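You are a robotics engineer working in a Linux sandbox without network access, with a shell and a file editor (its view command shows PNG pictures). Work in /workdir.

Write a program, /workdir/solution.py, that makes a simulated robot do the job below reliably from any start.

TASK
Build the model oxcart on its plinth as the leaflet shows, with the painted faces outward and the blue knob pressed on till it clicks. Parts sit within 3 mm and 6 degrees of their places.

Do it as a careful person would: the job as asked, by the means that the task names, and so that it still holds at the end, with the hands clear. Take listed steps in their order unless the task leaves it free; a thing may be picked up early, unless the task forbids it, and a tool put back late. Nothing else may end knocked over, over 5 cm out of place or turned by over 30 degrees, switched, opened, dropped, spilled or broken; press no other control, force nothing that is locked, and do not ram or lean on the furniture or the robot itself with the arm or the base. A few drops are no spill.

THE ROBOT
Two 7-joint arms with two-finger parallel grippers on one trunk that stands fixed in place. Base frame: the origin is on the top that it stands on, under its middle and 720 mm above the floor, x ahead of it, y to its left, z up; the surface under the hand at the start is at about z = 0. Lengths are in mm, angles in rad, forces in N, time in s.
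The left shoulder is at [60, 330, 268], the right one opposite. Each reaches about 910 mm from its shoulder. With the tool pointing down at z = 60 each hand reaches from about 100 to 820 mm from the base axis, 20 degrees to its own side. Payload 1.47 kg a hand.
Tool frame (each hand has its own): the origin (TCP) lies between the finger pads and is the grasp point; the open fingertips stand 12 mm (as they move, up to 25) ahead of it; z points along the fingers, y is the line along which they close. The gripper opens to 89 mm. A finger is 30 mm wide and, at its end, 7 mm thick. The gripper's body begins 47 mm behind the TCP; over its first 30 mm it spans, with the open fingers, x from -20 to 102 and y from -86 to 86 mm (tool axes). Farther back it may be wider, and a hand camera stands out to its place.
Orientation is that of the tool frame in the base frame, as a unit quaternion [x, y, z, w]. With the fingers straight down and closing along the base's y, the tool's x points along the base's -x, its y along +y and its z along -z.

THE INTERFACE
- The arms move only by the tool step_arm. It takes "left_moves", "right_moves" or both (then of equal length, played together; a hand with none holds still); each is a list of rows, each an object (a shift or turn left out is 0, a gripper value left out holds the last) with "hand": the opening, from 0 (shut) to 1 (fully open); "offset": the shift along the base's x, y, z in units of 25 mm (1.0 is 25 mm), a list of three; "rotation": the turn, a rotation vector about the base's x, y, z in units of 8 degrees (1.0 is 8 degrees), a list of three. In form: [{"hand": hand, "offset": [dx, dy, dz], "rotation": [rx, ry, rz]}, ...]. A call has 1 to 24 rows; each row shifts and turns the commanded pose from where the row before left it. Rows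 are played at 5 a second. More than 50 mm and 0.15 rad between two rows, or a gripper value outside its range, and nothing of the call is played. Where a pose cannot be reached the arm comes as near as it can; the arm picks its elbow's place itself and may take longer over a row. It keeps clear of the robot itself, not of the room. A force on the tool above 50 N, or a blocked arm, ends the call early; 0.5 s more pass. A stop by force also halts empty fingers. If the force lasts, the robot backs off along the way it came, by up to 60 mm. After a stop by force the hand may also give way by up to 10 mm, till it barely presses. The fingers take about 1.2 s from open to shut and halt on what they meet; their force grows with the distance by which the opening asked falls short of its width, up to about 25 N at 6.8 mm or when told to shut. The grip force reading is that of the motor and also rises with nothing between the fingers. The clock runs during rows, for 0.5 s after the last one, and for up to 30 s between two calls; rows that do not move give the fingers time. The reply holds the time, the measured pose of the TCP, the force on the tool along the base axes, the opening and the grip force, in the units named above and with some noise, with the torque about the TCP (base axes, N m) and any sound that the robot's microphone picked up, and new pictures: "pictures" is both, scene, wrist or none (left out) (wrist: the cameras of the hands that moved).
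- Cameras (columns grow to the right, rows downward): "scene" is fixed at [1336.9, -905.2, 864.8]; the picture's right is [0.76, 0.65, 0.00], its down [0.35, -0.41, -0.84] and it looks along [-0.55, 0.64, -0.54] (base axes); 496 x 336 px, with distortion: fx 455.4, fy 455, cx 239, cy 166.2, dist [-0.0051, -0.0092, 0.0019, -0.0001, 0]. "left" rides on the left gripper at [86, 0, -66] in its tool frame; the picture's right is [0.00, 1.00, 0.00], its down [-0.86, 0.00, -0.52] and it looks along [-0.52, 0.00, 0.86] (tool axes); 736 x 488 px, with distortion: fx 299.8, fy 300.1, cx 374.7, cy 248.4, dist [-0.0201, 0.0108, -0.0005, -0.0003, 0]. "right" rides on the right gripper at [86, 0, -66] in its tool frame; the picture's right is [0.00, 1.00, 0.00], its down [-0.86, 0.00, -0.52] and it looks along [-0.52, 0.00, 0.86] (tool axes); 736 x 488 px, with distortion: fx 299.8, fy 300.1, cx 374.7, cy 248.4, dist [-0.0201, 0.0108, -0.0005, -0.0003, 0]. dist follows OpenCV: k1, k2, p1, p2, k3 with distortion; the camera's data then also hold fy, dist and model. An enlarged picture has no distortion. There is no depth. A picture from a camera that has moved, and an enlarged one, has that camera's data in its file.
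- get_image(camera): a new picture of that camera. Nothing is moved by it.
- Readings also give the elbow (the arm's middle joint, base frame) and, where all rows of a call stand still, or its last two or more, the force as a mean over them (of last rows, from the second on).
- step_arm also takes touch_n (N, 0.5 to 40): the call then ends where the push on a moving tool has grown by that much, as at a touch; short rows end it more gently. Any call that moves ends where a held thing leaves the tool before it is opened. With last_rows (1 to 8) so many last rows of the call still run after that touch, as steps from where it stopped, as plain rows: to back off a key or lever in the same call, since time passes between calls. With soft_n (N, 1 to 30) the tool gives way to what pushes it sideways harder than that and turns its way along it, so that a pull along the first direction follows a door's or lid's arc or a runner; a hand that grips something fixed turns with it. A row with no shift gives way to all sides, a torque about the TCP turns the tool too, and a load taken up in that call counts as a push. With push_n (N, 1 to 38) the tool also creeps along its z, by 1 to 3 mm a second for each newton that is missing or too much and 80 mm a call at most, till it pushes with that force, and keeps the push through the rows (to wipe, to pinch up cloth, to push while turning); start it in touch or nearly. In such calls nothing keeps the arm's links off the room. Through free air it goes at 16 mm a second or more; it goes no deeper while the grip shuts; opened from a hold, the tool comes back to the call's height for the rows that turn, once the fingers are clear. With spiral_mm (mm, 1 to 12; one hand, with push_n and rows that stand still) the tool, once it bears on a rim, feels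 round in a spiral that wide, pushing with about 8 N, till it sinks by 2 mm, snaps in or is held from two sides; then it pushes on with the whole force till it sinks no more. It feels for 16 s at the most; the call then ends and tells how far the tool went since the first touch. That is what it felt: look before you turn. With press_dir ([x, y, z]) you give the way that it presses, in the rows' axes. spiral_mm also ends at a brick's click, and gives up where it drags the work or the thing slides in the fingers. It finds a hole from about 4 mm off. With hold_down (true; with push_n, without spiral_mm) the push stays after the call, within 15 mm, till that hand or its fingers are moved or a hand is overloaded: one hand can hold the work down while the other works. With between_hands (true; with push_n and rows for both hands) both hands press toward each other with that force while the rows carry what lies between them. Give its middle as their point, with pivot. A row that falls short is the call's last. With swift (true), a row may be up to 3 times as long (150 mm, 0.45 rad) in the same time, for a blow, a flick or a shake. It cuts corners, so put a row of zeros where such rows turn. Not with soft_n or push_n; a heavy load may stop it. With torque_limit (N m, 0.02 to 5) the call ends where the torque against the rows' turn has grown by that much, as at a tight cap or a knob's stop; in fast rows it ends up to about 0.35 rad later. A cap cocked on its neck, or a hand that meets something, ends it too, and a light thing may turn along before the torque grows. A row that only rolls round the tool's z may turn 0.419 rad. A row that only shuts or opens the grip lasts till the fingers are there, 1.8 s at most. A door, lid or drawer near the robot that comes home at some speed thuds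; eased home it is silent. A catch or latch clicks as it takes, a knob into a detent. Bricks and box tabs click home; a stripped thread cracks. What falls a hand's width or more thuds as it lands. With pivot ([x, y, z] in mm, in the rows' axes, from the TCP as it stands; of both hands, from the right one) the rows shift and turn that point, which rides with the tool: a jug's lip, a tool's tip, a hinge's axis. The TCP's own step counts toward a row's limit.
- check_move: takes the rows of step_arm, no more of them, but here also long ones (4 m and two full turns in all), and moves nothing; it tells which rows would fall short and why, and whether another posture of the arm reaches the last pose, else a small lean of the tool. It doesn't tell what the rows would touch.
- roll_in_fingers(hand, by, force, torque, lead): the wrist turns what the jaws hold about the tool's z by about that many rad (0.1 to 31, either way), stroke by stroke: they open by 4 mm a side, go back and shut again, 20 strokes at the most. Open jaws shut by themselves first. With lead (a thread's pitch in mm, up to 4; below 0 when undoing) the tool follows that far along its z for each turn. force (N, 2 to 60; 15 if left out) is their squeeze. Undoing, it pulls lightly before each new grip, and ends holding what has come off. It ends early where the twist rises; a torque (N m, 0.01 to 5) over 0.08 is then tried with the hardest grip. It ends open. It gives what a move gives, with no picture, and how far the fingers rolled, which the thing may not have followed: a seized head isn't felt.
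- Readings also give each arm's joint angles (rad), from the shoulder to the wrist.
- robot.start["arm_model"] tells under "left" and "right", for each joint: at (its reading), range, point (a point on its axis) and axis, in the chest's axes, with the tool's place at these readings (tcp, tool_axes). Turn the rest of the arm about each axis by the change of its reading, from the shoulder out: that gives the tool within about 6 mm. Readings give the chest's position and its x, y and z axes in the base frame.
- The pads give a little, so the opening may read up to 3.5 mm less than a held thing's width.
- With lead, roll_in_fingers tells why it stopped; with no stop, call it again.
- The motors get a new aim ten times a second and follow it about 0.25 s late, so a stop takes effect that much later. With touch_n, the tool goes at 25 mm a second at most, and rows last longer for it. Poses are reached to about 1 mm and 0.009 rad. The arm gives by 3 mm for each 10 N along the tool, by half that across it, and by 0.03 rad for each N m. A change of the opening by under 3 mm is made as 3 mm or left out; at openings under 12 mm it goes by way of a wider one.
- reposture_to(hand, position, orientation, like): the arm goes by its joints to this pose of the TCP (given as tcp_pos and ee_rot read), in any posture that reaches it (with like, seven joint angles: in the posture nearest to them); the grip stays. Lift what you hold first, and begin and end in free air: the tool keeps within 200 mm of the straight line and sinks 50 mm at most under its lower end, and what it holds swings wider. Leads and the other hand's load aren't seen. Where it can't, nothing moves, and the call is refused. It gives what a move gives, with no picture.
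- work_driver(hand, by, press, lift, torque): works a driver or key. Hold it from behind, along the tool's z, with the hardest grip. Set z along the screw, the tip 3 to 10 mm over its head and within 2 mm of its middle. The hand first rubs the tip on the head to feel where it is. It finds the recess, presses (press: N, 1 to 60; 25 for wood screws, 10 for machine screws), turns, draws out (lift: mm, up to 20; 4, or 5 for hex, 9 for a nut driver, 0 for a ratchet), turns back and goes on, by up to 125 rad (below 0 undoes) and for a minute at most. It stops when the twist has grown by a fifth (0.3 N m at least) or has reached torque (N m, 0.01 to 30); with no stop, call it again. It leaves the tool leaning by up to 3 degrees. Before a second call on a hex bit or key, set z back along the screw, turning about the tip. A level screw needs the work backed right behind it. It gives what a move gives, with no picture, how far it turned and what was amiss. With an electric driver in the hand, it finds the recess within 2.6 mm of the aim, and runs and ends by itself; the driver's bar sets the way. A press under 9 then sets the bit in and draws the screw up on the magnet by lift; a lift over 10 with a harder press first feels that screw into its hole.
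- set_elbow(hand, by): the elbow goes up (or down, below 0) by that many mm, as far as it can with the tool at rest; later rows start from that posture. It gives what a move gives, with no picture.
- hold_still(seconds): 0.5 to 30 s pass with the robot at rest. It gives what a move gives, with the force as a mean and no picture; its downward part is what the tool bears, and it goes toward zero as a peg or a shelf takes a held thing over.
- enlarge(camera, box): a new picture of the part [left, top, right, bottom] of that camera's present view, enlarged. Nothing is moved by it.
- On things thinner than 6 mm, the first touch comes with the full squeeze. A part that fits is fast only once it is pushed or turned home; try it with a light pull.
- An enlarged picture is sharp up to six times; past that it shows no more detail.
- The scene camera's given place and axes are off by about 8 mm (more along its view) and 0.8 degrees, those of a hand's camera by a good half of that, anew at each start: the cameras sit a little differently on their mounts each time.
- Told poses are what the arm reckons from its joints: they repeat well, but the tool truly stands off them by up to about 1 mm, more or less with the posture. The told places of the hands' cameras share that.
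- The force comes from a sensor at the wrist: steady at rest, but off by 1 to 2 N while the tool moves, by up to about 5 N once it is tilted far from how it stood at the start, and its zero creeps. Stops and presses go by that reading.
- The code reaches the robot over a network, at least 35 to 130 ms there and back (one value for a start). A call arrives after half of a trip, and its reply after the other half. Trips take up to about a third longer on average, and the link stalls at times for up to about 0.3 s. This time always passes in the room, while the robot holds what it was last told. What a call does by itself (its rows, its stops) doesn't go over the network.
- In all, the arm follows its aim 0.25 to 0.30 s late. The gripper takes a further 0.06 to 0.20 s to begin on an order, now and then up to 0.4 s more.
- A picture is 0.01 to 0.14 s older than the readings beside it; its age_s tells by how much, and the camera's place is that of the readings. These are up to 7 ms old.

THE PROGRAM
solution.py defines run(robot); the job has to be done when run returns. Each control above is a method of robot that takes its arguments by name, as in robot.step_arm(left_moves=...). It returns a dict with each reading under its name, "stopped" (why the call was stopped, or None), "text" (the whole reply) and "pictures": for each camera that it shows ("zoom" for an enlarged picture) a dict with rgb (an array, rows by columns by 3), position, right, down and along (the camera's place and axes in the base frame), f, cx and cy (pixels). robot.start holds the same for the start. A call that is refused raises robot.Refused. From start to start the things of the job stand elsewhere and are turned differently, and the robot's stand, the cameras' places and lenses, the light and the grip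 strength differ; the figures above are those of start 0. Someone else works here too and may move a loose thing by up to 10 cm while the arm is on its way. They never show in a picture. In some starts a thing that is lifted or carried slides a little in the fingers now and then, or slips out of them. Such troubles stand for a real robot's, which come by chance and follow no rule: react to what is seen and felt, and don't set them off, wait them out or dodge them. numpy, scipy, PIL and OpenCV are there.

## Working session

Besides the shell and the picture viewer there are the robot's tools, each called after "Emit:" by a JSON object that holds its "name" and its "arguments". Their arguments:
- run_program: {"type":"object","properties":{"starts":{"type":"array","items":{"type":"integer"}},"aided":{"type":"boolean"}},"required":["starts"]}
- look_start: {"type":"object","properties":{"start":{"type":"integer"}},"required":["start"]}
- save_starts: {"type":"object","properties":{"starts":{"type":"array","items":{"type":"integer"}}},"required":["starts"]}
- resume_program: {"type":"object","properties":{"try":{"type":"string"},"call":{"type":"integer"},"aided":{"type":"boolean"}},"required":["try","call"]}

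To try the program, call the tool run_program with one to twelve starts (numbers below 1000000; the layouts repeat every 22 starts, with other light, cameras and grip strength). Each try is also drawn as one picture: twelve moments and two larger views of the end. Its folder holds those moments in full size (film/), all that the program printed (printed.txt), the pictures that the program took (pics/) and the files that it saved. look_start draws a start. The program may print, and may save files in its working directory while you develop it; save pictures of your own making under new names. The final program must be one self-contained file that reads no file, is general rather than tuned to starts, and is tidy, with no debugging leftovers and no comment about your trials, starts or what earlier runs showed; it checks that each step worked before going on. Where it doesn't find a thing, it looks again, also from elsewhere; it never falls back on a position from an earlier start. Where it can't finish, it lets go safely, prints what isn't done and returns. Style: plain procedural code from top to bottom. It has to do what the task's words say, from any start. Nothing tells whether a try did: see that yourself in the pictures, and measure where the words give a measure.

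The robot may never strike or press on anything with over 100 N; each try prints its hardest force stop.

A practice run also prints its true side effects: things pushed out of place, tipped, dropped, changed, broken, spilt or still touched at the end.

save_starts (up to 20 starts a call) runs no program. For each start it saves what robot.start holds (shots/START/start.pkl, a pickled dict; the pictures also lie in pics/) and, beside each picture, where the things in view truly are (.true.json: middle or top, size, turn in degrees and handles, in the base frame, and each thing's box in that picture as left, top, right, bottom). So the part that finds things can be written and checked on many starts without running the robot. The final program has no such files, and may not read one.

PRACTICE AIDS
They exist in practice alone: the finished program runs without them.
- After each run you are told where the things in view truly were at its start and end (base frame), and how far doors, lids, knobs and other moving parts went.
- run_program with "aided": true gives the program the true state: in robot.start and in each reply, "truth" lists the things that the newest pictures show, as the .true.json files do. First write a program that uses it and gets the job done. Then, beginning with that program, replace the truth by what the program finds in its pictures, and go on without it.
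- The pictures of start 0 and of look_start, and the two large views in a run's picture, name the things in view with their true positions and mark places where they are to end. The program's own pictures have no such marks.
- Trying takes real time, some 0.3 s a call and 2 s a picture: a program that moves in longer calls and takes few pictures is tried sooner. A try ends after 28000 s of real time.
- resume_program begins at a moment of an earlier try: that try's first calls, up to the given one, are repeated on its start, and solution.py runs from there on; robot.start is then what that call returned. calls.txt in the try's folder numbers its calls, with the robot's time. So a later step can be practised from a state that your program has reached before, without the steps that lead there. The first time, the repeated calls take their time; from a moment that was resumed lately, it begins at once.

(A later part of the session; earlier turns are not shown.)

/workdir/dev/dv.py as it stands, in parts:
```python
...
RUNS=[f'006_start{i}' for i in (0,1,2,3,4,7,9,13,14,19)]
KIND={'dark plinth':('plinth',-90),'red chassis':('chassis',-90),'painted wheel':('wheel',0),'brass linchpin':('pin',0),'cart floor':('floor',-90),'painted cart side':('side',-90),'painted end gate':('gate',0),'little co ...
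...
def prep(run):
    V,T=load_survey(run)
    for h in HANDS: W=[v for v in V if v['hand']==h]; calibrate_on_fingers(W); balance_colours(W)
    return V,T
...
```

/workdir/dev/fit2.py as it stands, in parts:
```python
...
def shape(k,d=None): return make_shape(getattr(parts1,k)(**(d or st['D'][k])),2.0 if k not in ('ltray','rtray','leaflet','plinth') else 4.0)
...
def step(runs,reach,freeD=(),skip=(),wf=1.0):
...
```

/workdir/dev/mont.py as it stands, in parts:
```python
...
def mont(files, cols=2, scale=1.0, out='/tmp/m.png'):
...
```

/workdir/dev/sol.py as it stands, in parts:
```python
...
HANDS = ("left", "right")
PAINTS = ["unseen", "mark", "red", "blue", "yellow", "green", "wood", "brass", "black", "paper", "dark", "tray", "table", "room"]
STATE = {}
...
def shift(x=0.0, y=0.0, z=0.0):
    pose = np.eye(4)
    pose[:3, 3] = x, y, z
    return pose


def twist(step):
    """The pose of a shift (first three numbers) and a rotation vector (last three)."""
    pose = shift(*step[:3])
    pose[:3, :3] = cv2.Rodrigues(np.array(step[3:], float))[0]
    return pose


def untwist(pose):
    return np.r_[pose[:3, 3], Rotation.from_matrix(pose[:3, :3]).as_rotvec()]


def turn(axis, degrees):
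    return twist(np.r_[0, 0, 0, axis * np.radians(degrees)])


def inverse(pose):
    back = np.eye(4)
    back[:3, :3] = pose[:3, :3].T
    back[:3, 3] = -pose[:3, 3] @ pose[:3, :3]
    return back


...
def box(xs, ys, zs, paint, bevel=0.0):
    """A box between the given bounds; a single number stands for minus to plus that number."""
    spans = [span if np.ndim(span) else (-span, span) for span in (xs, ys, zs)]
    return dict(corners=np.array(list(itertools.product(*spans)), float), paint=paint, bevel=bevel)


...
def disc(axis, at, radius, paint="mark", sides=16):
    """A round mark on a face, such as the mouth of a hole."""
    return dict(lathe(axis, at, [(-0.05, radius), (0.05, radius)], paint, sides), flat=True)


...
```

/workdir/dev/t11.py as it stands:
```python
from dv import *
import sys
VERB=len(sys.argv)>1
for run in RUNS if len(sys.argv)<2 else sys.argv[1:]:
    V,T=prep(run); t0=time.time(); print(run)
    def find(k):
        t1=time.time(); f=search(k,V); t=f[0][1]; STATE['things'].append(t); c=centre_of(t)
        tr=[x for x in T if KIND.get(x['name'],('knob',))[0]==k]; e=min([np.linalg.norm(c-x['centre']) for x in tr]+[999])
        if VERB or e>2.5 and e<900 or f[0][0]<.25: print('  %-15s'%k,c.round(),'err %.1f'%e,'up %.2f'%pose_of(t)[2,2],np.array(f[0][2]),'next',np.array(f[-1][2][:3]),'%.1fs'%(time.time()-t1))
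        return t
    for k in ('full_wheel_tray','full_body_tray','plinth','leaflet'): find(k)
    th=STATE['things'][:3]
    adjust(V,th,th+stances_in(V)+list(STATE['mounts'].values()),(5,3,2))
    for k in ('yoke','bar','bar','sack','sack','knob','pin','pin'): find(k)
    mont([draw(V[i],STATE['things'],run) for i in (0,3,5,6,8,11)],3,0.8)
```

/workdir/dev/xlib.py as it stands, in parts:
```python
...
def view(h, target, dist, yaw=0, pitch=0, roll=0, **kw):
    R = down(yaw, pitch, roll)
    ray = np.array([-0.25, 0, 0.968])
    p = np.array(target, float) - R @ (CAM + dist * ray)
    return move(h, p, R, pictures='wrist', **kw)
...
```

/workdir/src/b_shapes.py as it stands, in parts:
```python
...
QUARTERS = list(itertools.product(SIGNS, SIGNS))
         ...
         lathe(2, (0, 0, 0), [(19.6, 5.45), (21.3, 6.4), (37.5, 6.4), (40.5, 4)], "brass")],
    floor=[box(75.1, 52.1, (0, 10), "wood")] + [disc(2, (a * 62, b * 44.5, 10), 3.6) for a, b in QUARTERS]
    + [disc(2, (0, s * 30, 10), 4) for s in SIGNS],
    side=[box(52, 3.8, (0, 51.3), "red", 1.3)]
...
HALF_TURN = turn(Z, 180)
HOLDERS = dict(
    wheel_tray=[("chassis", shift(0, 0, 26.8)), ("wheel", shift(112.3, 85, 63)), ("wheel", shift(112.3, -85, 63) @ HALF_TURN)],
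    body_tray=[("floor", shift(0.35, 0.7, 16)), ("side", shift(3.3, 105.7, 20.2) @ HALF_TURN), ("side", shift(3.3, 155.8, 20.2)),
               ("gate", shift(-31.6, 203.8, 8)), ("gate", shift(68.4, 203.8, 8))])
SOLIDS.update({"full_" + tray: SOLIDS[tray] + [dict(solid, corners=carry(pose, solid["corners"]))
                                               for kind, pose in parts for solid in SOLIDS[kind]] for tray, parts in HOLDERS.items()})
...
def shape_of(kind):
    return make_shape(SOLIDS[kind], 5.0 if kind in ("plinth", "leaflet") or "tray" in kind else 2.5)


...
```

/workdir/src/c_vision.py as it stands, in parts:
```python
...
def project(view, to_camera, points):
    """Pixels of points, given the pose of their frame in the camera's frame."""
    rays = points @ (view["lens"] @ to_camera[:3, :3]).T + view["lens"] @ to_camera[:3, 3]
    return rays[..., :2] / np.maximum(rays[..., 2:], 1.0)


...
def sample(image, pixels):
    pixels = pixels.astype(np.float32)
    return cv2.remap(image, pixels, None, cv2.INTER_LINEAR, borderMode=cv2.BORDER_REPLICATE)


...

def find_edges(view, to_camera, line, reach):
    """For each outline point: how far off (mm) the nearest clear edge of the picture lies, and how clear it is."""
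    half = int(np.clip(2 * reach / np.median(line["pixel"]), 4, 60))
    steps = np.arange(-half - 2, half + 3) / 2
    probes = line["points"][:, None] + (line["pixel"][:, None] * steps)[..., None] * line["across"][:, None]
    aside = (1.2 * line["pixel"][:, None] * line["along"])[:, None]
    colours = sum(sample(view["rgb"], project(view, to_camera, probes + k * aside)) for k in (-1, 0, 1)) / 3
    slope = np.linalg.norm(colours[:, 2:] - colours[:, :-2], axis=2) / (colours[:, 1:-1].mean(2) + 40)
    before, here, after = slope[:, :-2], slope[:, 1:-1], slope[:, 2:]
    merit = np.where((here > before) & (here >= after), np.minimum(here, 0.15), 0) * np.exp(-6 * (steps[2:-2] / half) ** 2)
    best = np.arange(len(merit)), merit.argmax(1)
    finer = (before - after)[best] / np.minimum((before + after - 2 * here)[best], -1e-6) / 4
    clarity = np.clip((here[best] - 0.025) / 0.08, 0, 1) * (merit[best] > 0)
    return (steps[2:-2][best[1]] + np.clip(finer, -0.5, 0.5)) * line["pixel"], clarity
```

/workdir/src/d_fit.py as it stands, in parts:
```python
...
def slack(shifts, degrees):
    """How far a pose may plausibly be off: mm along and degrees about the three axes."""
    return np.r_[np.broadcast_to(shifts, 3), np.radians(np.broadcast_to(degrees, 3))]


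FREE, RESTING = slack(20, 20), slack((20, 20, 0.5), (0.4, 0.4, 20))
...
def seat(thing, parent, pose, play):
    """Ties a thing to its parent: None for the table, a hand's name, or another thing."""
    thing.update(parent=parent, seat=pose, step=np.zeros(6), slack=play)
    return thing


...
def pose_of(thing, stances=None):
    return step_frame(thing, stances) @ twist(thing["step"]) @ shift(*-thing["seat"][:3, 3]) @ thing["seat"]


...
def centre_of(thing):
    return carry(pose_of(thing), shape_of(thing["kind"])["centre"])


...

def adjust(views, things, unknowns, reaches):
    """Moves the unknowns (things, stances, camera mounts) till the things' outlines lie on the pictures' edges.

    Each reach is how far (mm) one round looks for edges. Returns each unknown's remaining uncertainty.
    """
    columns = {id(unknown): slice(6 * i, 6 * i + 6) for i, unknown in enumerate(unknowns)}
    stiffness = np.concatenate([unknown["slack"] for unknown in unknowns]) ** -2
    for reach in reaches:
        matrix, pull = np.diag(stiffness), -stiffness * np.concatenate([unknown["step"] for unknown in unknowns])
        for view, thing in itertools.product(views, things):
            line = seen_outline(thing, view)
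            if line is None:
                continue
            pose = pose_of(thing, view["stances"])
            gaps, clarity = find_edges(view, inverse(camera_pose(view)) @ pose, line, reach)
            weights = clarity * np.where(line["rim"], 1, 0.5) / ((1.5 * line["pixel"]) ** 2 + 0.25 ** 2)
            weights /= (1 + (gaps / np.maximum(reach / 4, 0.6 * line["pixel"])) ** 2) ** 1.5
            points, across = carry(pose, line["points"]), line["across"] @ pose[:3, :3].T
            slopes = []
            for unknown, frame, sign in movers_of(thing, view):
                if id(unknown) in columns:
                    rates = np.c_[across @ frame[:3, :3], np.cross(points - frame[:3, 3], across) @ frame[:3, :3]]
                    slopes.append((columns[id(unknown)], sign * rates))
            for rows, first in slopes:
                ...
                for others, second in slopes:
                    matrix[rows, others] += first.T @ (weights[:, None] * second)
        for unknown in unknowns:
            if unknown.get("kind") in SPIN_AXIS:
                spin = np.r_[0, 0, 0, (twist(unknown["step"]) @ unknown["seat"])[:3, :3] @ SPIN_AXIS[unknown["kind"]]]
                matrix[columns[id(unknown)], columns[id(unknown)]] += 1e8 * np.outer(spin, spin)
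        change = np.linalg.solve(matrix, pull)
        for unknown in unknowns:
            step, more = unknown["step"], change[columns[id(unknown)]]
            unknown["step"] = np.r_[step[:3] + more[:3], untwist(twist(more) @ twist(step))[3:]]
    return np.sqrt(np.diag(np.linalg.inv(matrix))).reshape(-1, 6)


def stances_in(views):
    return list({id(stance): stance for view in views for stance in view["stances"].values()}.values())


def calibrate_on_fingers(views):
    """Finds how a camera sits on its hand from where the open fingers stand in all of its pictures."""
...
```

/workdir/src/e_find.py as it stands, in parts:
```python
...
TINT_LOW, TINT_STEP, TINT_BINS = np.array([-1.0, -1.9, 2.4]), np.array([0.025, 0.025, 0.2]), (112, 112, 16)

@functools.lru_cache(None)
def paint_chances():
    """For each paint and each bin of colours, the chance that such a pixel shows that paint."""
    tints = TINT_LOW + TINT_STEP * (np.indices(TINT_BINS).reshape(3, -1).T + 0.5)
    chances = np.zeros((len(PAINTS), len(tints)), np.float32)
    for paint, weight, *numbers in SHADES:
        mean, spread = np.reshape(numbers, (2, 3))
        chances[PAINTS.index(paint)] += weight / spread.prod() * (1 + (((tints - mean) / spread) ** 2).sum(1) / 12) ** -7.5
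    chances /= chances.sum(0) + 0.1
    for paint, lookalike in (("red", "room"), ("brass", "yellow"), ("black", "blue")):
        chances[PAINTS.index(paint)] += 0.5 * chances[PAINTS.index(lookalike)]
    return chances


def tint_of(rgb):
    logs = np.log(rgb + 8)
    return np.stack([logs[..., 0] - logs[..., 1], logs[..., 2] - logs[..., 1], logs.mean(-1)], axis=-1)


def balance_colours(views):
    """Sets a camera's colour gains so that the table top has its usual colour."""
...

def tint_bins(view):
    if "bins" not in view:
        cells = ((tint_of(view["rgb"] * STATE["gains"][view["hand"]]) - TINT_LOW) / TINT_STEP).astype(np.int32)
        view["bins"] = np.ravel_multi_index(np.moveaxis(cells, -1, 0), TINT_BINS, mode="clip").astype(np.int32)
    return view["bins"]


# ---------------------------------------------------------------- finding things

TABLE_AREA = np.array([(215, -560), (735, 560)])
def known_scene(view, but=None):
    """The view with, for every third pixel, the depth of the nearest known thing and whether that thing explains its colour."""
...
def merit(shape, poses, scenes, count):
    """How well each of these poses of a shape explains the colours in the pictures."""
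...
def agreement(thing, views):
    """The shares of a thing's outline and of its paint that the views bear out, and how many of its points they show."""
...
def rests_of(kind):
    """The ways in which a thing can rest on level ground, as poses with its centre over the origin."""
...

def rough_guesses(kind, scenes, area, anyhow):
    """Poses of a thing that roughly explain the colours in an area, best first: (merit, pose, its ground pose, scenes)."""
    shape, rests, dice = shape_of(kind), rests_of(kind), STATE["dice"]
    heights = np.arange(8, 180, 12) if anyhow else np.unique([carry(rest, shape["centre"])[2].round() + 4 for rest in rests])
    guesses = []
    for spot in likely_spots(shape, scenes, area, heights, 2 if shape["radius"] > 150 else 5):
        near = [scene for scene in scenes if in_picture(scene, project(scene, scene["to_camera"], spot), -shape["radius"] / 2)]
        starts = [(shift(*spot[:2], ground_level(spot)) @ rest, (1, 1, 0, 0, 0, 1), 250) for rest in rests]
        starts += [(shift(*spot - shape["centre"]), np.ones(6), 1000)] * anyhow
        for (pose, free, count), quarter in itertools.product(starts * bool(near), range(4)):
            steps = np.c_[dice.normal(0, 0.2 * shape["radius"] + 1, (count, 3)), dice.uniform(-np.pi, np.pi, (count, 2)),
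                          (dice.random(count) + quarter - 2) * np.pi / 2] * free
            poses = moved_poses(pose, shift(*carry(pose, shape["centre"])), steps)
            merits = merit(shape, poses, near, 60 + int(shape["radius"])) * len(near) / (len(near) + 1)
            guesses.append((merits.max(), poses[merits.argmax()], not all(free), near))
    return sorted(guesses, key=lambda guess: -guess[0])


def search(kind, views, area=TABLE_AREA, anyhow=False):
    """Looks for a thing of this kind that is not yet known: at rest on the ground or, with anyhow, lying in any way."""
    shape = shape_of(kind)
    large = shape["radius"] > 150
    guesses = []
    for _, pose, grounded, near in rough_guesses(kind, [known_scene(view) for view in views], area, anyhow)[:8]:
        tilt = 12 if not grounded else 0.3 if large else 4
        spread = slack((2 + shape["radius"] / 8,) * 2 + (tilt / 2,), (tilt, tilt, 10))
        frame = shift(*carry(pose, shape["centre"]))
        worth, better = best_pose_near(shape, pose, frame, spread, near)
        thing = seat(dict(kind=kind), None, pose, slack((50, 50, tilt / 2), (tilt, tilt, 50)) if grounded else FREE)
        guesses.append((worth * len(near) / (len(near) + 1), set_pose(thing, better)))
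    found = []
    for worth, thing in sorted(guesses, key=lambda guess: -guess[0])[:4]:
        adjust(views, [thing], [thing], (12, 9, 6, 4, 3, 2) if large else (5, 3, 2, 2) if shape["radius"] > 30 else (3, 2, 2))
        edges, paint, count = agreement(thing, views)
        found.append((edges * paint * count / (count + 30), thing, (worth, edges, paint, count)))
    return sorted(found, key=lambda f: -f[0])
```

```bash
cd /workdir/dev && python - <<'EOF'
s=open('../src/b_shapes.py').read()
a=s.index('SOLIDS.update('); b=s.index('\n\n@functools.lru_cache(None)\ndef shape_of')
s=s[:a]+s[b:]
s=s.replace('5.0 if kind in ("plinth", "leaflet") or "tray" in kind','5.0 if kind in ("plinth", "leaflet", *HOLDERS)')
open('../src/b_shapes.py','w').write(s)
s=open('../src/d_fit.py').read()
s=s.replace('''        for view, thing in itertools.product(views, things):
''','''        for view, thing in [*itertools.product(views, things), *more]:
''').replace('def adjust(views, things, unknowns, reaches):','def adjust(views, things, unknowns, reaches, more=()):').replace('''step, more = unknown["step"], change[columns[id(unknown)]]
            unknown["step"] = np.r_[step[:3] + more[:3], untwist(twist(more) @ twist(step))[3:]]''','''step, further = unknown["step"], change[columns[id(unknown)]]
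            unknown["step"] = np.r_[step[:3] + further[:3], untwist(twist(further) @ twist(step))[3:]]''').replace("Each reach is how far (mm) one round looks for edges. Returns","Each reach is how far (mm) one round looks for edges; more holds further (view, thing) pairs.\n    Returns")
open('../src/d_fit.py','w').write(s)
s=open('../src/e_find.py').read()
s=s.replace('''        tilt = 12 if not grounded else 0.3 if large else 4
        spread = slack((2 + shape["radius"] / 8,) * 2 + (tilt / 2,), (tilt, tilt, 10))''','''        tilt = 12 if not grounded else 0.3 if large else 4
        rise = 6 if not grounded or kind in ("chassis", "floor") else tilt / 3
        spread = slack((2 + shape["radius"] / 8,) * 2 + (rise,), (tilt, tilt, 10))''').replace("slack((50, 50, tilt / 2), (tilt, tilt, 50))","slack((50, 50, rise), (tilt, tilt, 50))")
s=s.replace('''        found.append((edges * paint * count / (count + 30), thing, (worth, edges, paint, count)))''','''        odd = 0.005 * ((thing["step"] / thing["slack"]) ** 2).sum() + 0.08 * (pose_of(thing)[2, 2] < 0.8)
        found.append((edges * paint * count / (count + 30) - odd, thing, (worth, edges, paint, count)))''')
s=s.replace("heights, 2 if shape[\"radius\"] > 150 else 5","heights, 2 if shape[\"radius\"] > 150 else 6")
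s+='''

def add_thing(kind, pose, play):
    STATE["things"].append(seat(dict(kind=kind), None, pose, play))
    return STATE["things"][-1]


def add_tray(tray, first_part, views):
    """Adds the tray that the first of its parts lies in, and the parts that stand in its other holders."""
    scenes = [known_scene(view) for view in views]
    poses = np.array([pose_of(first_part) @ way @ inverse(HOLDERS[tray][0][1]) for way in (np.eye(4), HALF_TURN)])
    pose = poses[merit(shape_of(tray), poses, scenes, 600).argmax()]
    pose = shift(*pose[:2, 3]) @ turn(Z, np.degrees(np.arctan2(pose[1, 0], pose[0, 0])))
    holder = add_thing(tray, pose, RESTING)
    for kind, place in HOLDERS[tray][1:]:
        seat(add_thing(kind, pose, FREE), holder, place, slack((1.5, 1, 0.7), (2, 1, 1)))
'''
open('../src/e_find.py','w').write(s)
s=open('dv.py').read()
s=s.replace("calibrate_on_fingers(W); balance_colours(W)","STATE.setdefault('fing',{})[h]=calibrate_on_fingers(W); balance_colours(W)")
open('dv.py','w').write(s)
s=open('t11.py').read()
a=s.index("    for k in ('full_wheel"); b=s.index("    for k in ('yoke'")
s=s[:a]+'''    find('plinth'); add_tray('wheel_tray',find('chassis'),V); add_tray('body_tray',find('floor'),V)
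    th=list(STATE['things'])
    adjust(V,th,th+stances_in(V)+list(STATE['mounts'].values()),(8,6,4,3,2),STATE['fing'].values())
    for t in th:
        tr=[x for x in T if KIND.get(x['name'],('knob',))[0]==t['kind']]; e=min([np.linalg.norm(centre_of(t)-x['centre']) for x in tr]+[999]); a=agreement(t,V)
        if VERB or 1.5<e<900 or a[0]<.55: print('   =',t['kind'],'%.1f'%e,np.array(a),t['step']*[1,1,1,57,57,57])
    find('leaflet')
'''+s[b:]
s=s.replace("    mont([","    print('  %.0fs'%(time.time()-t0),[STATE['mounts'][h]['step']*[1,1,1,1e3,1e3,1e3] for h in HANDS]); pickle.dump(STATE['things'],open(f'/tmp/{run}.pkl','wb'))\n    mont([")
open('t11.py','w').write(s)
EOF
python t11.py 006_start0 | head -15; python t11.py
```

```text
006_start0
  plinth          [472. -18.  37.] err 0.7 up 1.00 [   0.8     0.79    0.77 2387.  ] next [0.8  0.55 0.76] 4.0s
  chassis         [ 488. -288.   19.] err 21.1 up -1.00 [   0.36    0.66    0.74 2494.  ] next [0.2  0.26 0.42] 4.9s
  floor           [446. 161.  20.] err 1.3 up 1.00 [   0.45    0.75    0.69 2225.  ] next [0.45 0.74 0.69] 3.2s
   = plinth 0.8 [   0.93    0.79 2293.  ] [ 3.46  3.1   0.02  0.07 -0.02 -2.15]
   = chassis 21.7 [   0.9     0.79 2268.  ] [-3.17 -7.13 -6.27 -0.16 -0.71  4.39]
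   = wheel_tray 999.0 [   0.94    0.86 2535.  ] [-0.18  0.7  -0.2   0.02  0.22  0.54]
   = wheel 1.3 [   0.96    0.87 1891.  ] [-1.62  0.13 -0.55 -0.7   0.    0.03]
   = wheel 1.8 [   0.95    0.86 1550.  ] [-1.47 -0.6  -0.69 -0.31  0.    0.09]
   = floor 0.8 [   0.93    0.7  2202.  ] [ 4.23 -1.64 16.08 -0.52  0.33  1.44]
   = body_tray 999.0 [   0.89    0.69 2177.  ] [ 1.22  0.35 -0.3   0.01  0.23  0.03]
   = side 1.6 [   0.95    0.82 2121.  ] [-0.19  0.11  0.27 -0.45 -0.1   0.01]
   = side 1.1 [   0.95    0.84 1740.  ] [-0.23 -0.06  0.13  0.28 -0.02 -0.02]
   = gate 1.8 [  0.98   0.62 529.  ] [-0.43  0.34 -0.06  0.32 -0.03  0.06]
   = gate 1.5 [  0.93   0.6  483.  ] [ 0.13  0.11  0.15  0.08 -0.23 -0.13]
006_start0
  chassis         [ 488. -288.   19.] err 21.1 up -1.00 [   0.36    0.66    0.74 2494.  ] next [0.2  0.26 0.42] 4.9s
   = chassis 21.7 [   0.9     0.79 2268.  ] [-3.17 -7.13 -6.27 -0.16 -0.71  4.39]
   = wheel 1.8 [   0.95    0.86 1550.  ] [-1.47 -0.6  -0.69 -0.31  0.    0.09]
   = side 1.6 [   0.95    0.82 2121.  ] [-0.19  0.11  0.27 -0.45 -0.1   0.01]
   = gate 1.8 [  0.98   0.62 529.  ] [-0.43  0.34 -0.06  0.32 -0.03  0.06]
  44s [array([-2.89, -5.05,  1.06, -1.46, -5.12, -4.01]), array([  1.1 ,  -3.75,   2.07,   4.78,  -7.  , -12.05])]
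006_start1
  chassis         [ 476. -352.   39.] err 2.6 up 1.00 [   0.37    0.66    0.72 3049.  ] next [0.04 0.32 0.51] 5.3s
  floor           [436. 125.  17.] err 6.4 up 1.00 [   0.36    0.64    0.66 2133.  ] next [0.36 0.58 0.68] 3.8s
   = plinth 1.7 [   0.93    0.77 2470.  ] [-10.66  -3.51   0.06  -0.04  -0.06  -6.37]
   = chassis 1.7 [   0.97    0.84 2968.  ] [ 6.12  3.62 15.43  0.11  0.05 -1.97]
   = floor 5.8 [   0.7     0.67 2050.  ] [ 9.39  4.72 12.16 -0.14  1.22  0.32]
   = side 4.7 [   0.58    0.7  1961.  ] [ 0.12  0.78 -0.48  2.05 -0.83 -0.66]
   = side 5.9 [   0.49    0.71 1893.  ] [-0.75 -1.16  0.11  0.51 -0.73 -0.1 ]
   = gate 6.0 [  0.58   0.51 518.  ] [-0.73  0.2  -0.21  1.45  0.31 -0.43]
   = gate 4.6 [  0.63   0.48 487.  ] [ 0.19 -0.4  -0.42  1.4   0.4   0.52]
  bar             [319. 265.   5.] err 2.7 up 1.00 [  0.48   0.79   0.76 708.  ] next [0.49 0.62 0.84] 3.3s
  44s [array([ 4.34, -0.9 , -0.18, -0.13, -2.95,  0.43]), array([ 0.6 ,  1.89, -2.68,  1.26,  4.14, -0.79])]
006_start2
  floor           [423. 122.  22.] err 4.3 up 1.00 [   0.33    0.61    0.69 2403.  ] next [0.33 0.58 0.69] 3.8s
   = floor 3.1 [   0.74    0.69 2393.  ] [ 14.13   9.78  17.68   4.26   0.86 -16.99]
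   = body_tray 999.0 [   0.51    0.7  2156.  ] [ 0.1  -0.02 -0.42 -0.26 -0.19 -0.62]
   = side 7.6 [   0.62    0.69 2016.  ] [-1.12  1.26  0.01  0.42  0.15  0.19]
   = side 7.9 [   0.68    0.71 1923.  ] [-0.33  0.44  0.47 -0.39  0.62 -0.33]
   = gate 11.6 [  0.66   0.54 477.  ] [-0.36 -0.24 -0.43 -2.04 -1.28 -0.4 ]
   = gate 11.0 [  0.57   0.5  516.  ] [-0.85 -0.72  0.09 -0.09  0.26 -1.23]
  pin             [ 533. -500.   20.] err 2.6 up 1.00 [ 0.09  0.86  0.54 89.  ] next [0.08 0.86 0.51] 1.9s
  45s [array([ 0.55, -1.1 , -3.17, -0.29,  1.97,  7.46]), array([2.88, 0.3 , 5.1 , 4.45, 3.91, 1.3 ])]
006_start3
  chassis         [ 462. -330.   36.] err 4.6 up 1.00 [   0.4     0.56    0.75 2975.  ] next [0.36 0.57 0.74] 5.3s
  floor           [425. 120.  16.] err 6.4 up 1.00 [   0.38    0.47    0.7  2373.  ] next [0.38 0.49 0.7 ] 3.5s
   = chassis 2.1 [   0.96    0.85 2831.  ] [13.85  7.16 15.07  0.03  0.06 -6.09]
   = floor 3.7 [   0.6     0.71 2298.  ] [ 0.9  -2.37 13.9   0.62  0.05  8.69]
   = body_tray 999.0 [   0.49    0.68 2137.  ] [-0.38  0.26  0.5  -0.22 -0.55 -0.54]
   = side 7.2 [   0.5     0.67 1990.  ] [ 1.21  1.2  -0.22  1.32  0.14  0.45]
   = side 9.3 [   0.44    0.65 1915.  ] [ 0.74  0.15  0.19  0.3  -0.01  0.7 ]
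   = gate 13.1 [  0.57   0.45 464.  ] [-0.95  0.09 -0.83 -0.85  0.34  0.54]
   = gate 12.0 [  0.5    0.43 504.  ] [-0.45  0.22  0.35 -0.01  0.2  -1.34]
  41s [array([-1.36, -1.02,  1.32,  3.67,  2.61, -0.02]), array([-4.66,  1.98,  3.54, -7.65,  8.97,  9.9 ])]
006_start4
  chassis         [ 486. -273.   21.] err 18.9 up -1.00 [   0.36    0.61    0.75 2439.  ] next [0.2  0.29 0.44] 4.5s
  floor           [436. 179.  17.] err 4.3 up 1.00 [   0.32    0.58    0.65 2133.  ] next [0.32 0.54 0.65] 3.2s
   = plinth 1.5 [   0.9    0.8 2304. ] [-8.86  2.93 -0.   -0.01 -0.04 -7.97]
   = chassis 20.1 [   0.89    0.79 2245.  ] [ 5.83 10.07 -4.76 -0.27 -0.72 -2.79]
   = wheel 1.6 [   0.88    0.82 1493.  ] [-1.16 -0.33 -0.12 -0.07 -0.   -0.22]
   = floor 2.0 [   0.79    0.67 2118.  ] [-9.63 -7.27 14.65  0.74  0.49 -8.42]
   = side 2.5 [   0.77    0.79 1904.  ] [-0.04  0.09  0.25 -0.14  0.07 -0.03]
   = side 3.2 [   0.8     0.83 1710.  ] [-0.21 -0.11  0.38  0.43 -0.13  0.  ]
   = gate 4.0 [  0.91   0.65 467.  ] [-0.64  0.11  0.11  0.25 -0.1  -0.26]
   = gate 3.2 [  0.89   0.63 404.  ] [ 0.27  0.12 -0.49  0.46  0.25  0.02]
  36s [array([ 0.59,  1.6 , -1.45, -2.09,  0.27,  1.4 ]), array([ 5.95,  3.84, -0.18,  2.25,  6.16,  1.7 ])]
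006_start7
  chassis         [ 766. -174.   22.] err 304.6 up 1.00 [   0.21    0.28    0.44 2708.  ] next [0.22 0.25 0.44] 3.9s
   = chassis 305.3 [   0.29    0.43 2209.  ] [ 4.16  4.65 -1.2  -1.69 -1.4  -0.07]
   = wheel_tray 999.0 [   0.25    0.22 1564.  ] [ 0.2  -1.48 -0.5   0.32  0.25 -0.33]
   = wheel 334.2 [  0.42   0.42 421.  ] [-0.41 -0.12 -0.48  0.37 -0.   -0.16]
   = wheel 164.3 [  0.16   0.   639.  ] [ 0.86 -0.25 -0.05 -1.3  -0.    0.31]
  pin             [ 525. -232.   20.] err 88.4 up 0.99 [ -0.08   0.6    0.31 423.  ] next [-0.06  0.62  0.33] 2.0s
  36s [array([-2.64,  4.68, -4.9 ,  6.09, -1.36, -5.36]), array([-1.59,  3.31, -9.34,  2.67, -6.92,  1.01])]
006_start9
  chassis         [ 786. -198.   21.] err 335.3 up 1.00 [   0.2     0.28    0.44 2439.  ] next [0.22 0.26 0.44] 4.0s
  floor           [418. 121.  21.] err 5.4 up 1.00 [   0.36    0.62    0.71 2312.  ] next [0.37 0.57 0.71] 3.0s
   = plinth 2.1 [   0.89    0.76 2484.  ] [ 7.59 10.64  0.04 -0.07 -0.17  3.43]
   = chassis 335.6 [   0.29    0.44 1981.  ] [-8.78 36.37  0.42 -1.69 -0.04  1.94]
   = wheel_tray 999.0 [   0.24    0.04 1408.  ] [ 0.74 -0.01 -0.13  0.3   0.25 -0.  ]
   = wheel 374.1 [  0.41   0.4  362.  ] [ 0.26 -0.34 -0.22  0.47 -0.   -0.09]
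   = wheel 203.5 [  0.27   0.   533.  ] [-0.21 -0.36 -0.06  0.12 -0.    0.04]
   = floor 4.0 [   0.7     0.72 2252.  ] [ 6.53 -5.04 15.72  0.49 -0.19 -4.95]
   = side 5.4 [   0.6     0.75 1981.  ] [-0.11  0.92 -0.33  0.72 -0.59 -0.03]
   = side 5.9 [   0.61    0.72 1893.  ] [-1.43  0.45  0.32  0.45  0.21  0.14]
   = gate 6.9 [  0.71   0.58 449.  ] [-1.52  0.04 -0.65 -0.53  0.04 -0.01]
   = gate 5.4 [  0.63   0.57 485.  ] [-0.37 -0.01  0.24 -0.16  0.08  0.02]
  yoke            [682. 165.  10.] err 3.9 up 1.00 [   0.73    0.61    0.91 1064.  ] next [0.73 0.59 0.91] 3.7s
  bar             [576. 143.  15.] err 3.3 up 1.00 [   0.61    0.68    0.79 1074.  ] next [0.61 0.67 0.79] 3.5s
  sack            [358. 412.  37.] err 3.3 up 1.00 [  0.5    0.68   0.81 705.  ] next [0.55 0.65 0.88] 2.6s
  pin             [ 510. -276.   20.] err 186.3 up 1.00 [ -0.04   0.57   0.33 379.  ] next [-0.05  0.56  0.33] 2.1s
  38s [array([-2.53,  0.83, -1.18,  2.4 , -2.87, 10.03]), array([ 5.24,  5.41,  9.99, -0.29,  3.  ,  1.44])]
006_start13
  chassis         [ 752. -159.   22.] err 316.1 up 1.00 [   0.22    0.3     0.44 2775.  ] next [0.21 0.28 0.44] 4.2s
  floor           [443. 180.  18.] err 3.8 up 1.00 [   0.57    0.71    0.75 2158.  ] next [0.58 0.68 0.75] 2.9s
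   = plinth 1.8 [   0.91    0.75 2364.  ] [ 1.65  3.74 -0.02  0.02  0.05  0.51]
   = chassis 316.9 [   0.28    0.43 2434.  ] [-0.55 26.47  2.05 -1.8  -0.23  2.33]
   = wheel_tray 999.0 [   0.23    0.16 1664.  ] [ 0.78 -0.34  0.16 -0.29 -0.1  -0.09]
   = wheel 364.3 [  0.4    0.42 440.  ] [-0.2   0.13  0.15 -0.49 -0.    0.01]
   = wheel 193.4 [  0.28   0.   716.  ] [-0.23 -0.28  0.1   0.12  0.   -0.21]
   = floor 2.4 [   0.89    0.75 2134.  ] [-5.37 -6.91 14.76 -1.77  1.08 -6.63]
   = side 1.8 [   0.95    0.81 1993.  ] [-0.02  0.13  0.31 -0.12 -0.18 -0.19]
   = gate 2.6 [  0.93   0.71 476.  ] [-1.11  0.04  0.06  0.13 -0.15 -0.04]
   = gate 2.1 [  0.99   0.71 406.  ] [ 0.13 -0.26  0.34  0.04 -0.22 -0.19]
  pin             [ 615. -325.   23.] err 6.7 up 1.00 [ -0.01   0.76   0.39 314.  ] next [-0.    0.75  0.38] 2.0s
  38s [array([-2.54,  1.67,  3.32,  3.2 ,  4.3 ,  1.67]), array([ 3.11, -1.98,  4.34,  0.81,  3.95, -4.84])]
006_start14
  chassis         [ 755. -146.   22.] err 324.4 up 1.00 [   0.21    0.29    0.43 2707.  ] next [0.2  0.26 0.45] 4.1s
  floor           [435. 128.  18.] err 4.0 up 1.00 [   0.37    0.52    0.68 2127.  ] next [0.37 0.46 0.67] 3.0s
   = chassis 324.9 [   0.29    0.43 2307.  ] [ 7.99  9.36  1.35 -2.18  1.77  9.12]
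   = wheel_tray 999.0 [   0.28    0.19 1670.  ] [-0.21 -0.69  0.24  0.29  0.06  0.04]
   = wheel 342.3 [  0.47   0.44 447.  ] [-0.73  0.67  0.02 -1.08 -0.01  0.02]
   = wheel 176.9 [  0.31   0.   754.  ] [-0.79  0.99  0.15  0.13  0.   -0.21]
   = body_tray 999.0 [   0.49    0.72 2173.  ] [-0.2  -0.17  0.09 -0.12 -0.39 -0.59]
   = side 6.2 [   0.61    0.68 2031.  ] [ 0.48  0.99  0.17  0.21 -0.14 -0.4 ]
   = side 8.0 [   0.58    0.69 1902.  ] [-0.44  0.43  0.55 -0.27  0.59 -0.19]
   = gate 10.4 [  0.65   0.51 491.  ] [-0.68 -0.11 -0.48 -1.   -0.59  0.37]
   = gate 9.2 [  0.57   0.45 490.  ] [-0.72 -0.14  0.21 -0.01  1.19  0.24]
  knob            [501. 272.  18.] err 999.0 up 1.00 [ 0.03  0.35  0.72 80.  ] next [0.02 0.42 0.69] 2.3s
  pin             [ 517. -267.   20.] err 56.9 up 1.00 [ -0.06   0.55   0.36 420.  ] next [-0.09  0.03  0.05] 1.8s
  37s [array([-0.42, -2.73,  7.08,  5.62,  4.78,  3.68]), array([ 1.03, -2.16, -0.49, -0.74, -0.66,  0.72])]
006_start19
  chassis         [ 762. -191.   19.] err 305.9 up 1.00 [   0.19    0.32    0.44 2497.  ] next [0.2  0.3  0.42] 4.3s
   = plinth 1.7 [   0.93    0.78 2309.  ] [11.97 -4.72  0.07  0.02 -0.02  8.51]
   = chassis 306.0 [   0.34    0.43 1921.  ] [-3.23 34.65 -4.11 -1.43 -0.15  4.54]
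   = wheel_tray 999.0 [   0.25    0.13 1519.  ] [-0.13 -1.52 -0.2   0.1   0.08 -0.34]
   = wheel 343.6 [  0.44   0.42 393.  ] [-0.36 -0.12 -0.06  0.29 -0.   -0.04]
   = wheel 173.2 [  0.31   0.   665.  ] [ 0.2   0.51  0.13  0.34  0.   -0.08]
   = gate 1.6 [  0.98   0.74 437.  ] [-0.02  0.33  0.14  0.18 -0.31 -0.31]
  pin             [ 596. -148.    8.] err 1.5 up 0.06 [  0.1    0.83   0.42 464.  ] next [0.06 0.52 0.42] 2.0s
  38s [array([-2.22, -2.88, 15.74,  3.81, -8.35, -7.26]), array([-3.31, -1.93,  9.48,  3.34, -3.99,  8.09])]
```

```bash
cd /workdir/dev && python - <<'EOF'
s=open('../src/b_shapes.py').read()
s=s.replace('''floor=[box(75.1, 52.1, (0, 10), "wood")] + [disc(2, (a * 62, b * 44.5, 10), 3.6) for a, b in QUARTERS]
    + [disc''','''floor=[box(75.1, 52.1, (0, 10), "mark"), dict(box(75.1, 52.1, (9.95, 10.05), "wood"), flat=True)]
    + [disc(2, (a * 62, b * 44.5, 10), 3.6) for a, b in QUARTERS] + [disc''')
open('../src/b_shapes.py','w').write(s)
s=open('../src/c_vision.py').read()
a=s.index('def find_edges')
s=s[:a]+'''def find_edges(view, to_camera, line, reach):
    """For each outline point: how far off (mm) the likeliest edge of the picture lies, and how clear it is."""
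    half = int(np.clip(2 * reach / np.median(line["pixel"]), 4, 60))
    steps = np.arange(-half - 6, half + 7) / 2
    probes = line["points"][:, None] + (line["pixel"][:, None] * steps)[..., None] * line["across"][:, None]
    aside = (1.2 * line["pixel"][:, None] * line["along"])[:, None]
    colours = sum(sample(view["rgb"], project(view, to_camera, probes + k * aside)) for k in (-1, 0, 1)) / 3
    chances = paint_chances()[line["paint"][:, None], colour_bins(view["hand"], colours)]
    inside, outside = (chances[:, :-12] + chances[:, 3:-9]) / 2, (chances[:, 12:] + chances[:, 9:-3]) / 2
    fitting = np.where(line["rim"][:, None], np.maximum(inside - outside, 0.3 * inside), 0.5 * np.minimum(inside, outside))
    fitting = np.where(line["paint"][:, None] > 1, 0.1 + 0.9 * fitting, 0.4)
    slope = np.linalg.norm(colours[:, 6:-4] - colours[:, 4:-6], axis=2) / (colours[:, 5:-5].mean(2) + 40)
    before, here, after = slope[:, :-2], slope[:, 1:-1], slope[:, 2:]
    steps = steps[6:-6]
    worth = ((here > before) & (here >= after)) * np.minimum(here, 0.15) * fitting * np.exp(-5 * (steps / half) ** 2)
    best = np.arange(len(worth)), worth.argmax(1)
    finer = (before - after)[best] / np.minimum((before + after - 2 * here)[best], -1e-6) / 4
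    clarity = np.clip((here[best] - 0.025) / 0.08, 0, 1) * (worth[best] > 0)
    return (steps[best[1]] + np.clip(finer, -0.5, 0.5)) * line["pixel"], clarity, fitting[best]
'''
open('../src/c_vision.py','w').write(s)
s=open('../src/d_fit.py').read()
s=s.replace("gaps, clarity = find_edges","gaps, clarity, fitting = find_edges").replace('weights = clarity * np.where(line["rim"], 1, 0.5) /','weights = clarity * fitting /')
open('../src/d_fit.py','w').write(s)
s=open('../src/e_find.py').read()
a=s.index('def tint_bins'); b=s.index('# ---------------------------------------------------------------- finding')
s=s[:a]+'''def colour_bins(hand, rgb):
    cells = ((tint_of(rgb * STATE["gains"][hand]) - TINT_LOW) / TINT_STEP).astype(np.int32)
    return np.ravel_multi_index(np.moveaxis(cells, -1, 0), TINT_BINS, mode="clip").astype(np.int32)


def tint_bins(view):
    if "bins" not in view:
        view["bins"] = colour_bins(view["hand"], view["rgb"])
    return view["bins"]


'''+s[b:]
s=s.replace("gaps, clarity = find_edges","gaps, clarity, _ = find_edges").replace("+= 0.5 * chances[PAINTS.index(lookalike)]","+= 0.33 * chances[PAINTS.index(lookalike)]")
s=s.replace("def rough_guesses(kind, scenes, area, anyhow):","def rough_guesses(kind, scenes, area, rests, anyhow):").replace('''    shape, rests, dice = shape_of(kind), rests_of(kind), STATE["dice"]
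    heights''','''    shape, dice = shape_of(kind), STATE["dice"]
    heights''').replace("def search(kind, views, area=TABLE_AREA, anyhow=False):","def search(kind, views, area=TABLE_AREA, rests=None, anyhow=False):").replace('''    for _, pose, grounded, near in rough_guesses(kind, [known_scene(view) for view in views], area, anyhow)[:8]:''','''    scenes = [known_scene(view) for view in views]
    for _, pose, grounded, near in rough_guesses(kind, scenes, area, rests or rests_of(kind), anyhow)[:8]:''').replace('''6 if not grounded or kind in ("chassis", "floor") else''','6 if not grounded else')
s=s.replace('''    holder = add_thing(tray, pose, RESTING)
''','''    holder = add_thing(tray, pose, RESTING)
    adjust(views, [holder], [holder], (15, 10, 7, 4))
''')
open('../src/e_find.py','w').write(s)
s=open('dv.py').read()
s=s.replace("STATE.setdefault('fing',{})[h]=calibrate_on_fingers(W); balance_colours(W)","balance_colours(W); STATE.setdefault('fing',{})[h]=calibrate_on_fingers(W)")
open('dv.py','w').write(s)
s=open('t11.py').read()
s=s.replace("f=search(k,V)","f=search(k,V,rests=[shift(0,0,16)@rests_of(k)[0]] if k in('floor','chassis') else None)").replace("1.5<e<900","2.2<e<900").replace("e>2.5 and","e>3.5 and").replace("-t0),[STATE['mounts'][h]['step']*[1,1,1,1e3,1e3,1e3] for h in HANDS])","-t0))").replace("print(run)","print(run,end='')").replace("if len(sys.argv)<2 else sys.argv[1:]","if len(sys.argv)<2 else RUNS[int(sys.argv[1])::2] if len(sys.argv[1])==1 else sys.argv[1:]").replace("VERB=len(sys.argv)>1","VERB=len(sys.argv)>1 and len(sys.argv[1])>1")
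open('t11.py','w').write(s)
EOF
export OMP_NUM_THREADS=1 OPENBLAS_NUM_THREADS=1; python t11.py 0 > /tmp/o0 & sleep 2; python t11.py 1 > /tmp/o1; wait; cat /tmp/o0 /tmp/o1
```

```text
006_start0  44s
006_start2  41s
006_start4  37s
006_start9  chassis         [ 449. -386.   39.] err 54.6 up 1.00 [  -0.02    0.26    0.51 2543.  ] next [-0.04  0.26  0.34] 3.3s
  floor           [419. 123.  20.] err 3.6 up 1.00 [   1.02    0.65    0.73 3882.  ] next [1.05 0.62 0.73] 3.5s
   = chassis 55.4 [   0.25    0.48 2355.  ] [ 3.45 -8.05 -0.09  0.21 -2.16  4.68]
   = wheel_tray 999.0 [   0.24    0.42 2185.  ] [-0.19  1.22 -0.01 -0.07  0.06  0.18]
   = wheel 141.8 [   0.25    0.   1473.  ] [-0.22  0.26  0.01 -0.   -0.   -0.08]
   = wheel 55.5 [   0.35    0.16 1376.  ] [-0.14 -0.27 -0.08  1.11  0.    0.36]
  pin             [547. 500.  20.] err 723.9 up 1.00 [  0.04   0.35   0.35 153.  ] next [0.01 0.27 0.32] 1.8s
  41s
006_start14  chassis         [ 459. -376.   39.] err 51.7 up 1.00 [  -0.05    0.29    0.49 2752.  ] next [-0.07  0.35  0.42] 3.8s
   = chassis 52.0 [   0.3     0.47 2539.  ] [ -2.18 -16.04   0.17   0.19  -1.01  -3.74]
   = wheel_tray 999.0 [   0.25    0.41 2391.  ] [ 1.05 -0.11  0.14  0.12  0.09  0.3 ]
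   = wheel 138.1 [   0.23    0.   1526.  ] [ 0.01 -0.07  0.05  0.06 -0.    0.02]
   = wheel 52.6 [   0.33    0.18 1395.  ] [-0.08 -0.03  0.07  0.02  0.   -0.1 ]
  pin             [ 456. -506.   15.] err 6.7 up 0.01 [ 0.05  0.66  0.56 85.  ] next [0.02 0.16 0.31] 1.8s
  pin             [554. 517.  20.] err 729.6 up 1.00 [  0.02   0.22   0.35 160.  ] next [0.02 0.17 0.33] 1.8s
  39s
006_start1  43s
006_start3  chassis         [ 461. -330.   37.] err 4.9 up 1.00 [   0.37    0.58    0.74 2966.  ] next [-0.05  0.29  0.46] 4.2s
  pin             [ 576. -467.   20.] err 9.2 up 1.00 [  0.25   0.72   0.65 115.  ] next [0.27 0.61 0.58] 1.6s
  40s
006_start7  chassis         [400. 283.  40.] err 593.2 up 0.99 [  -0.03    0.31    0.49 3173.  ] next [-0.03  0.32  0.48] 3.9s
   = chassis 592.6 [   0.29    0.21 1922.  ] [ -3.69  -3.81  -0.15  -0.48   6.84 -12.11]
   = wheel_tray 999.0 [   0.17    0.1  1596.  ] [-2.95  1.43 -0.04 -0.04  0.05 -0.16]
   = wheel 739.3 [   0.28    0.03 1085.  ] [-0.21  0.05 -0.    0.08  0.   -0.02]
   = wheel 688.5 [  0.24   0.   791.  ] [ 0.2  -0.07 -0.03 -0.13  0.   -0.14]
  bar             [376. 461.  10.] err 4.0 up 1.00 [  0.39   0.88   0.83 361.  ] next [0.36 0.63 0.81] 2.6s
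  pin             [508. 539.  14.] err 593.6 up 0.00 [ 0.06  0.55  0.58 56.  ] next [0.06 0.29 0.53] 1.6s
  39s
006_start13  chassis         [ 475. -309.   38.] err 3.7 up 1.00 [   0.38    0.64    0.74 3198.  ] next [-0.09  0.39  0.43] 3.8s
   = plinth 2.3 [   0.93    0.75 2342.  ] [ 1.48 15.76  0.02  0.03 -0.07  0.55]
   = chassis 2.6 [   0.97    0.83 3012.  ] [25.11 10.1  -0.84  0.09  0.11 -4.71]
  40s
006_start19   = chassis 2.2 [   0.98    0.84 3043.  ] [ 16.79  15.5   -0.4    0.03   0.11 -10.84]
  pin             [ 596. -147.    8.] err 1.5 up 0.05 [  0.05   0.81   0.39 442.  ] next [0.04 0.47 0.39] 1.9s
  38s
```

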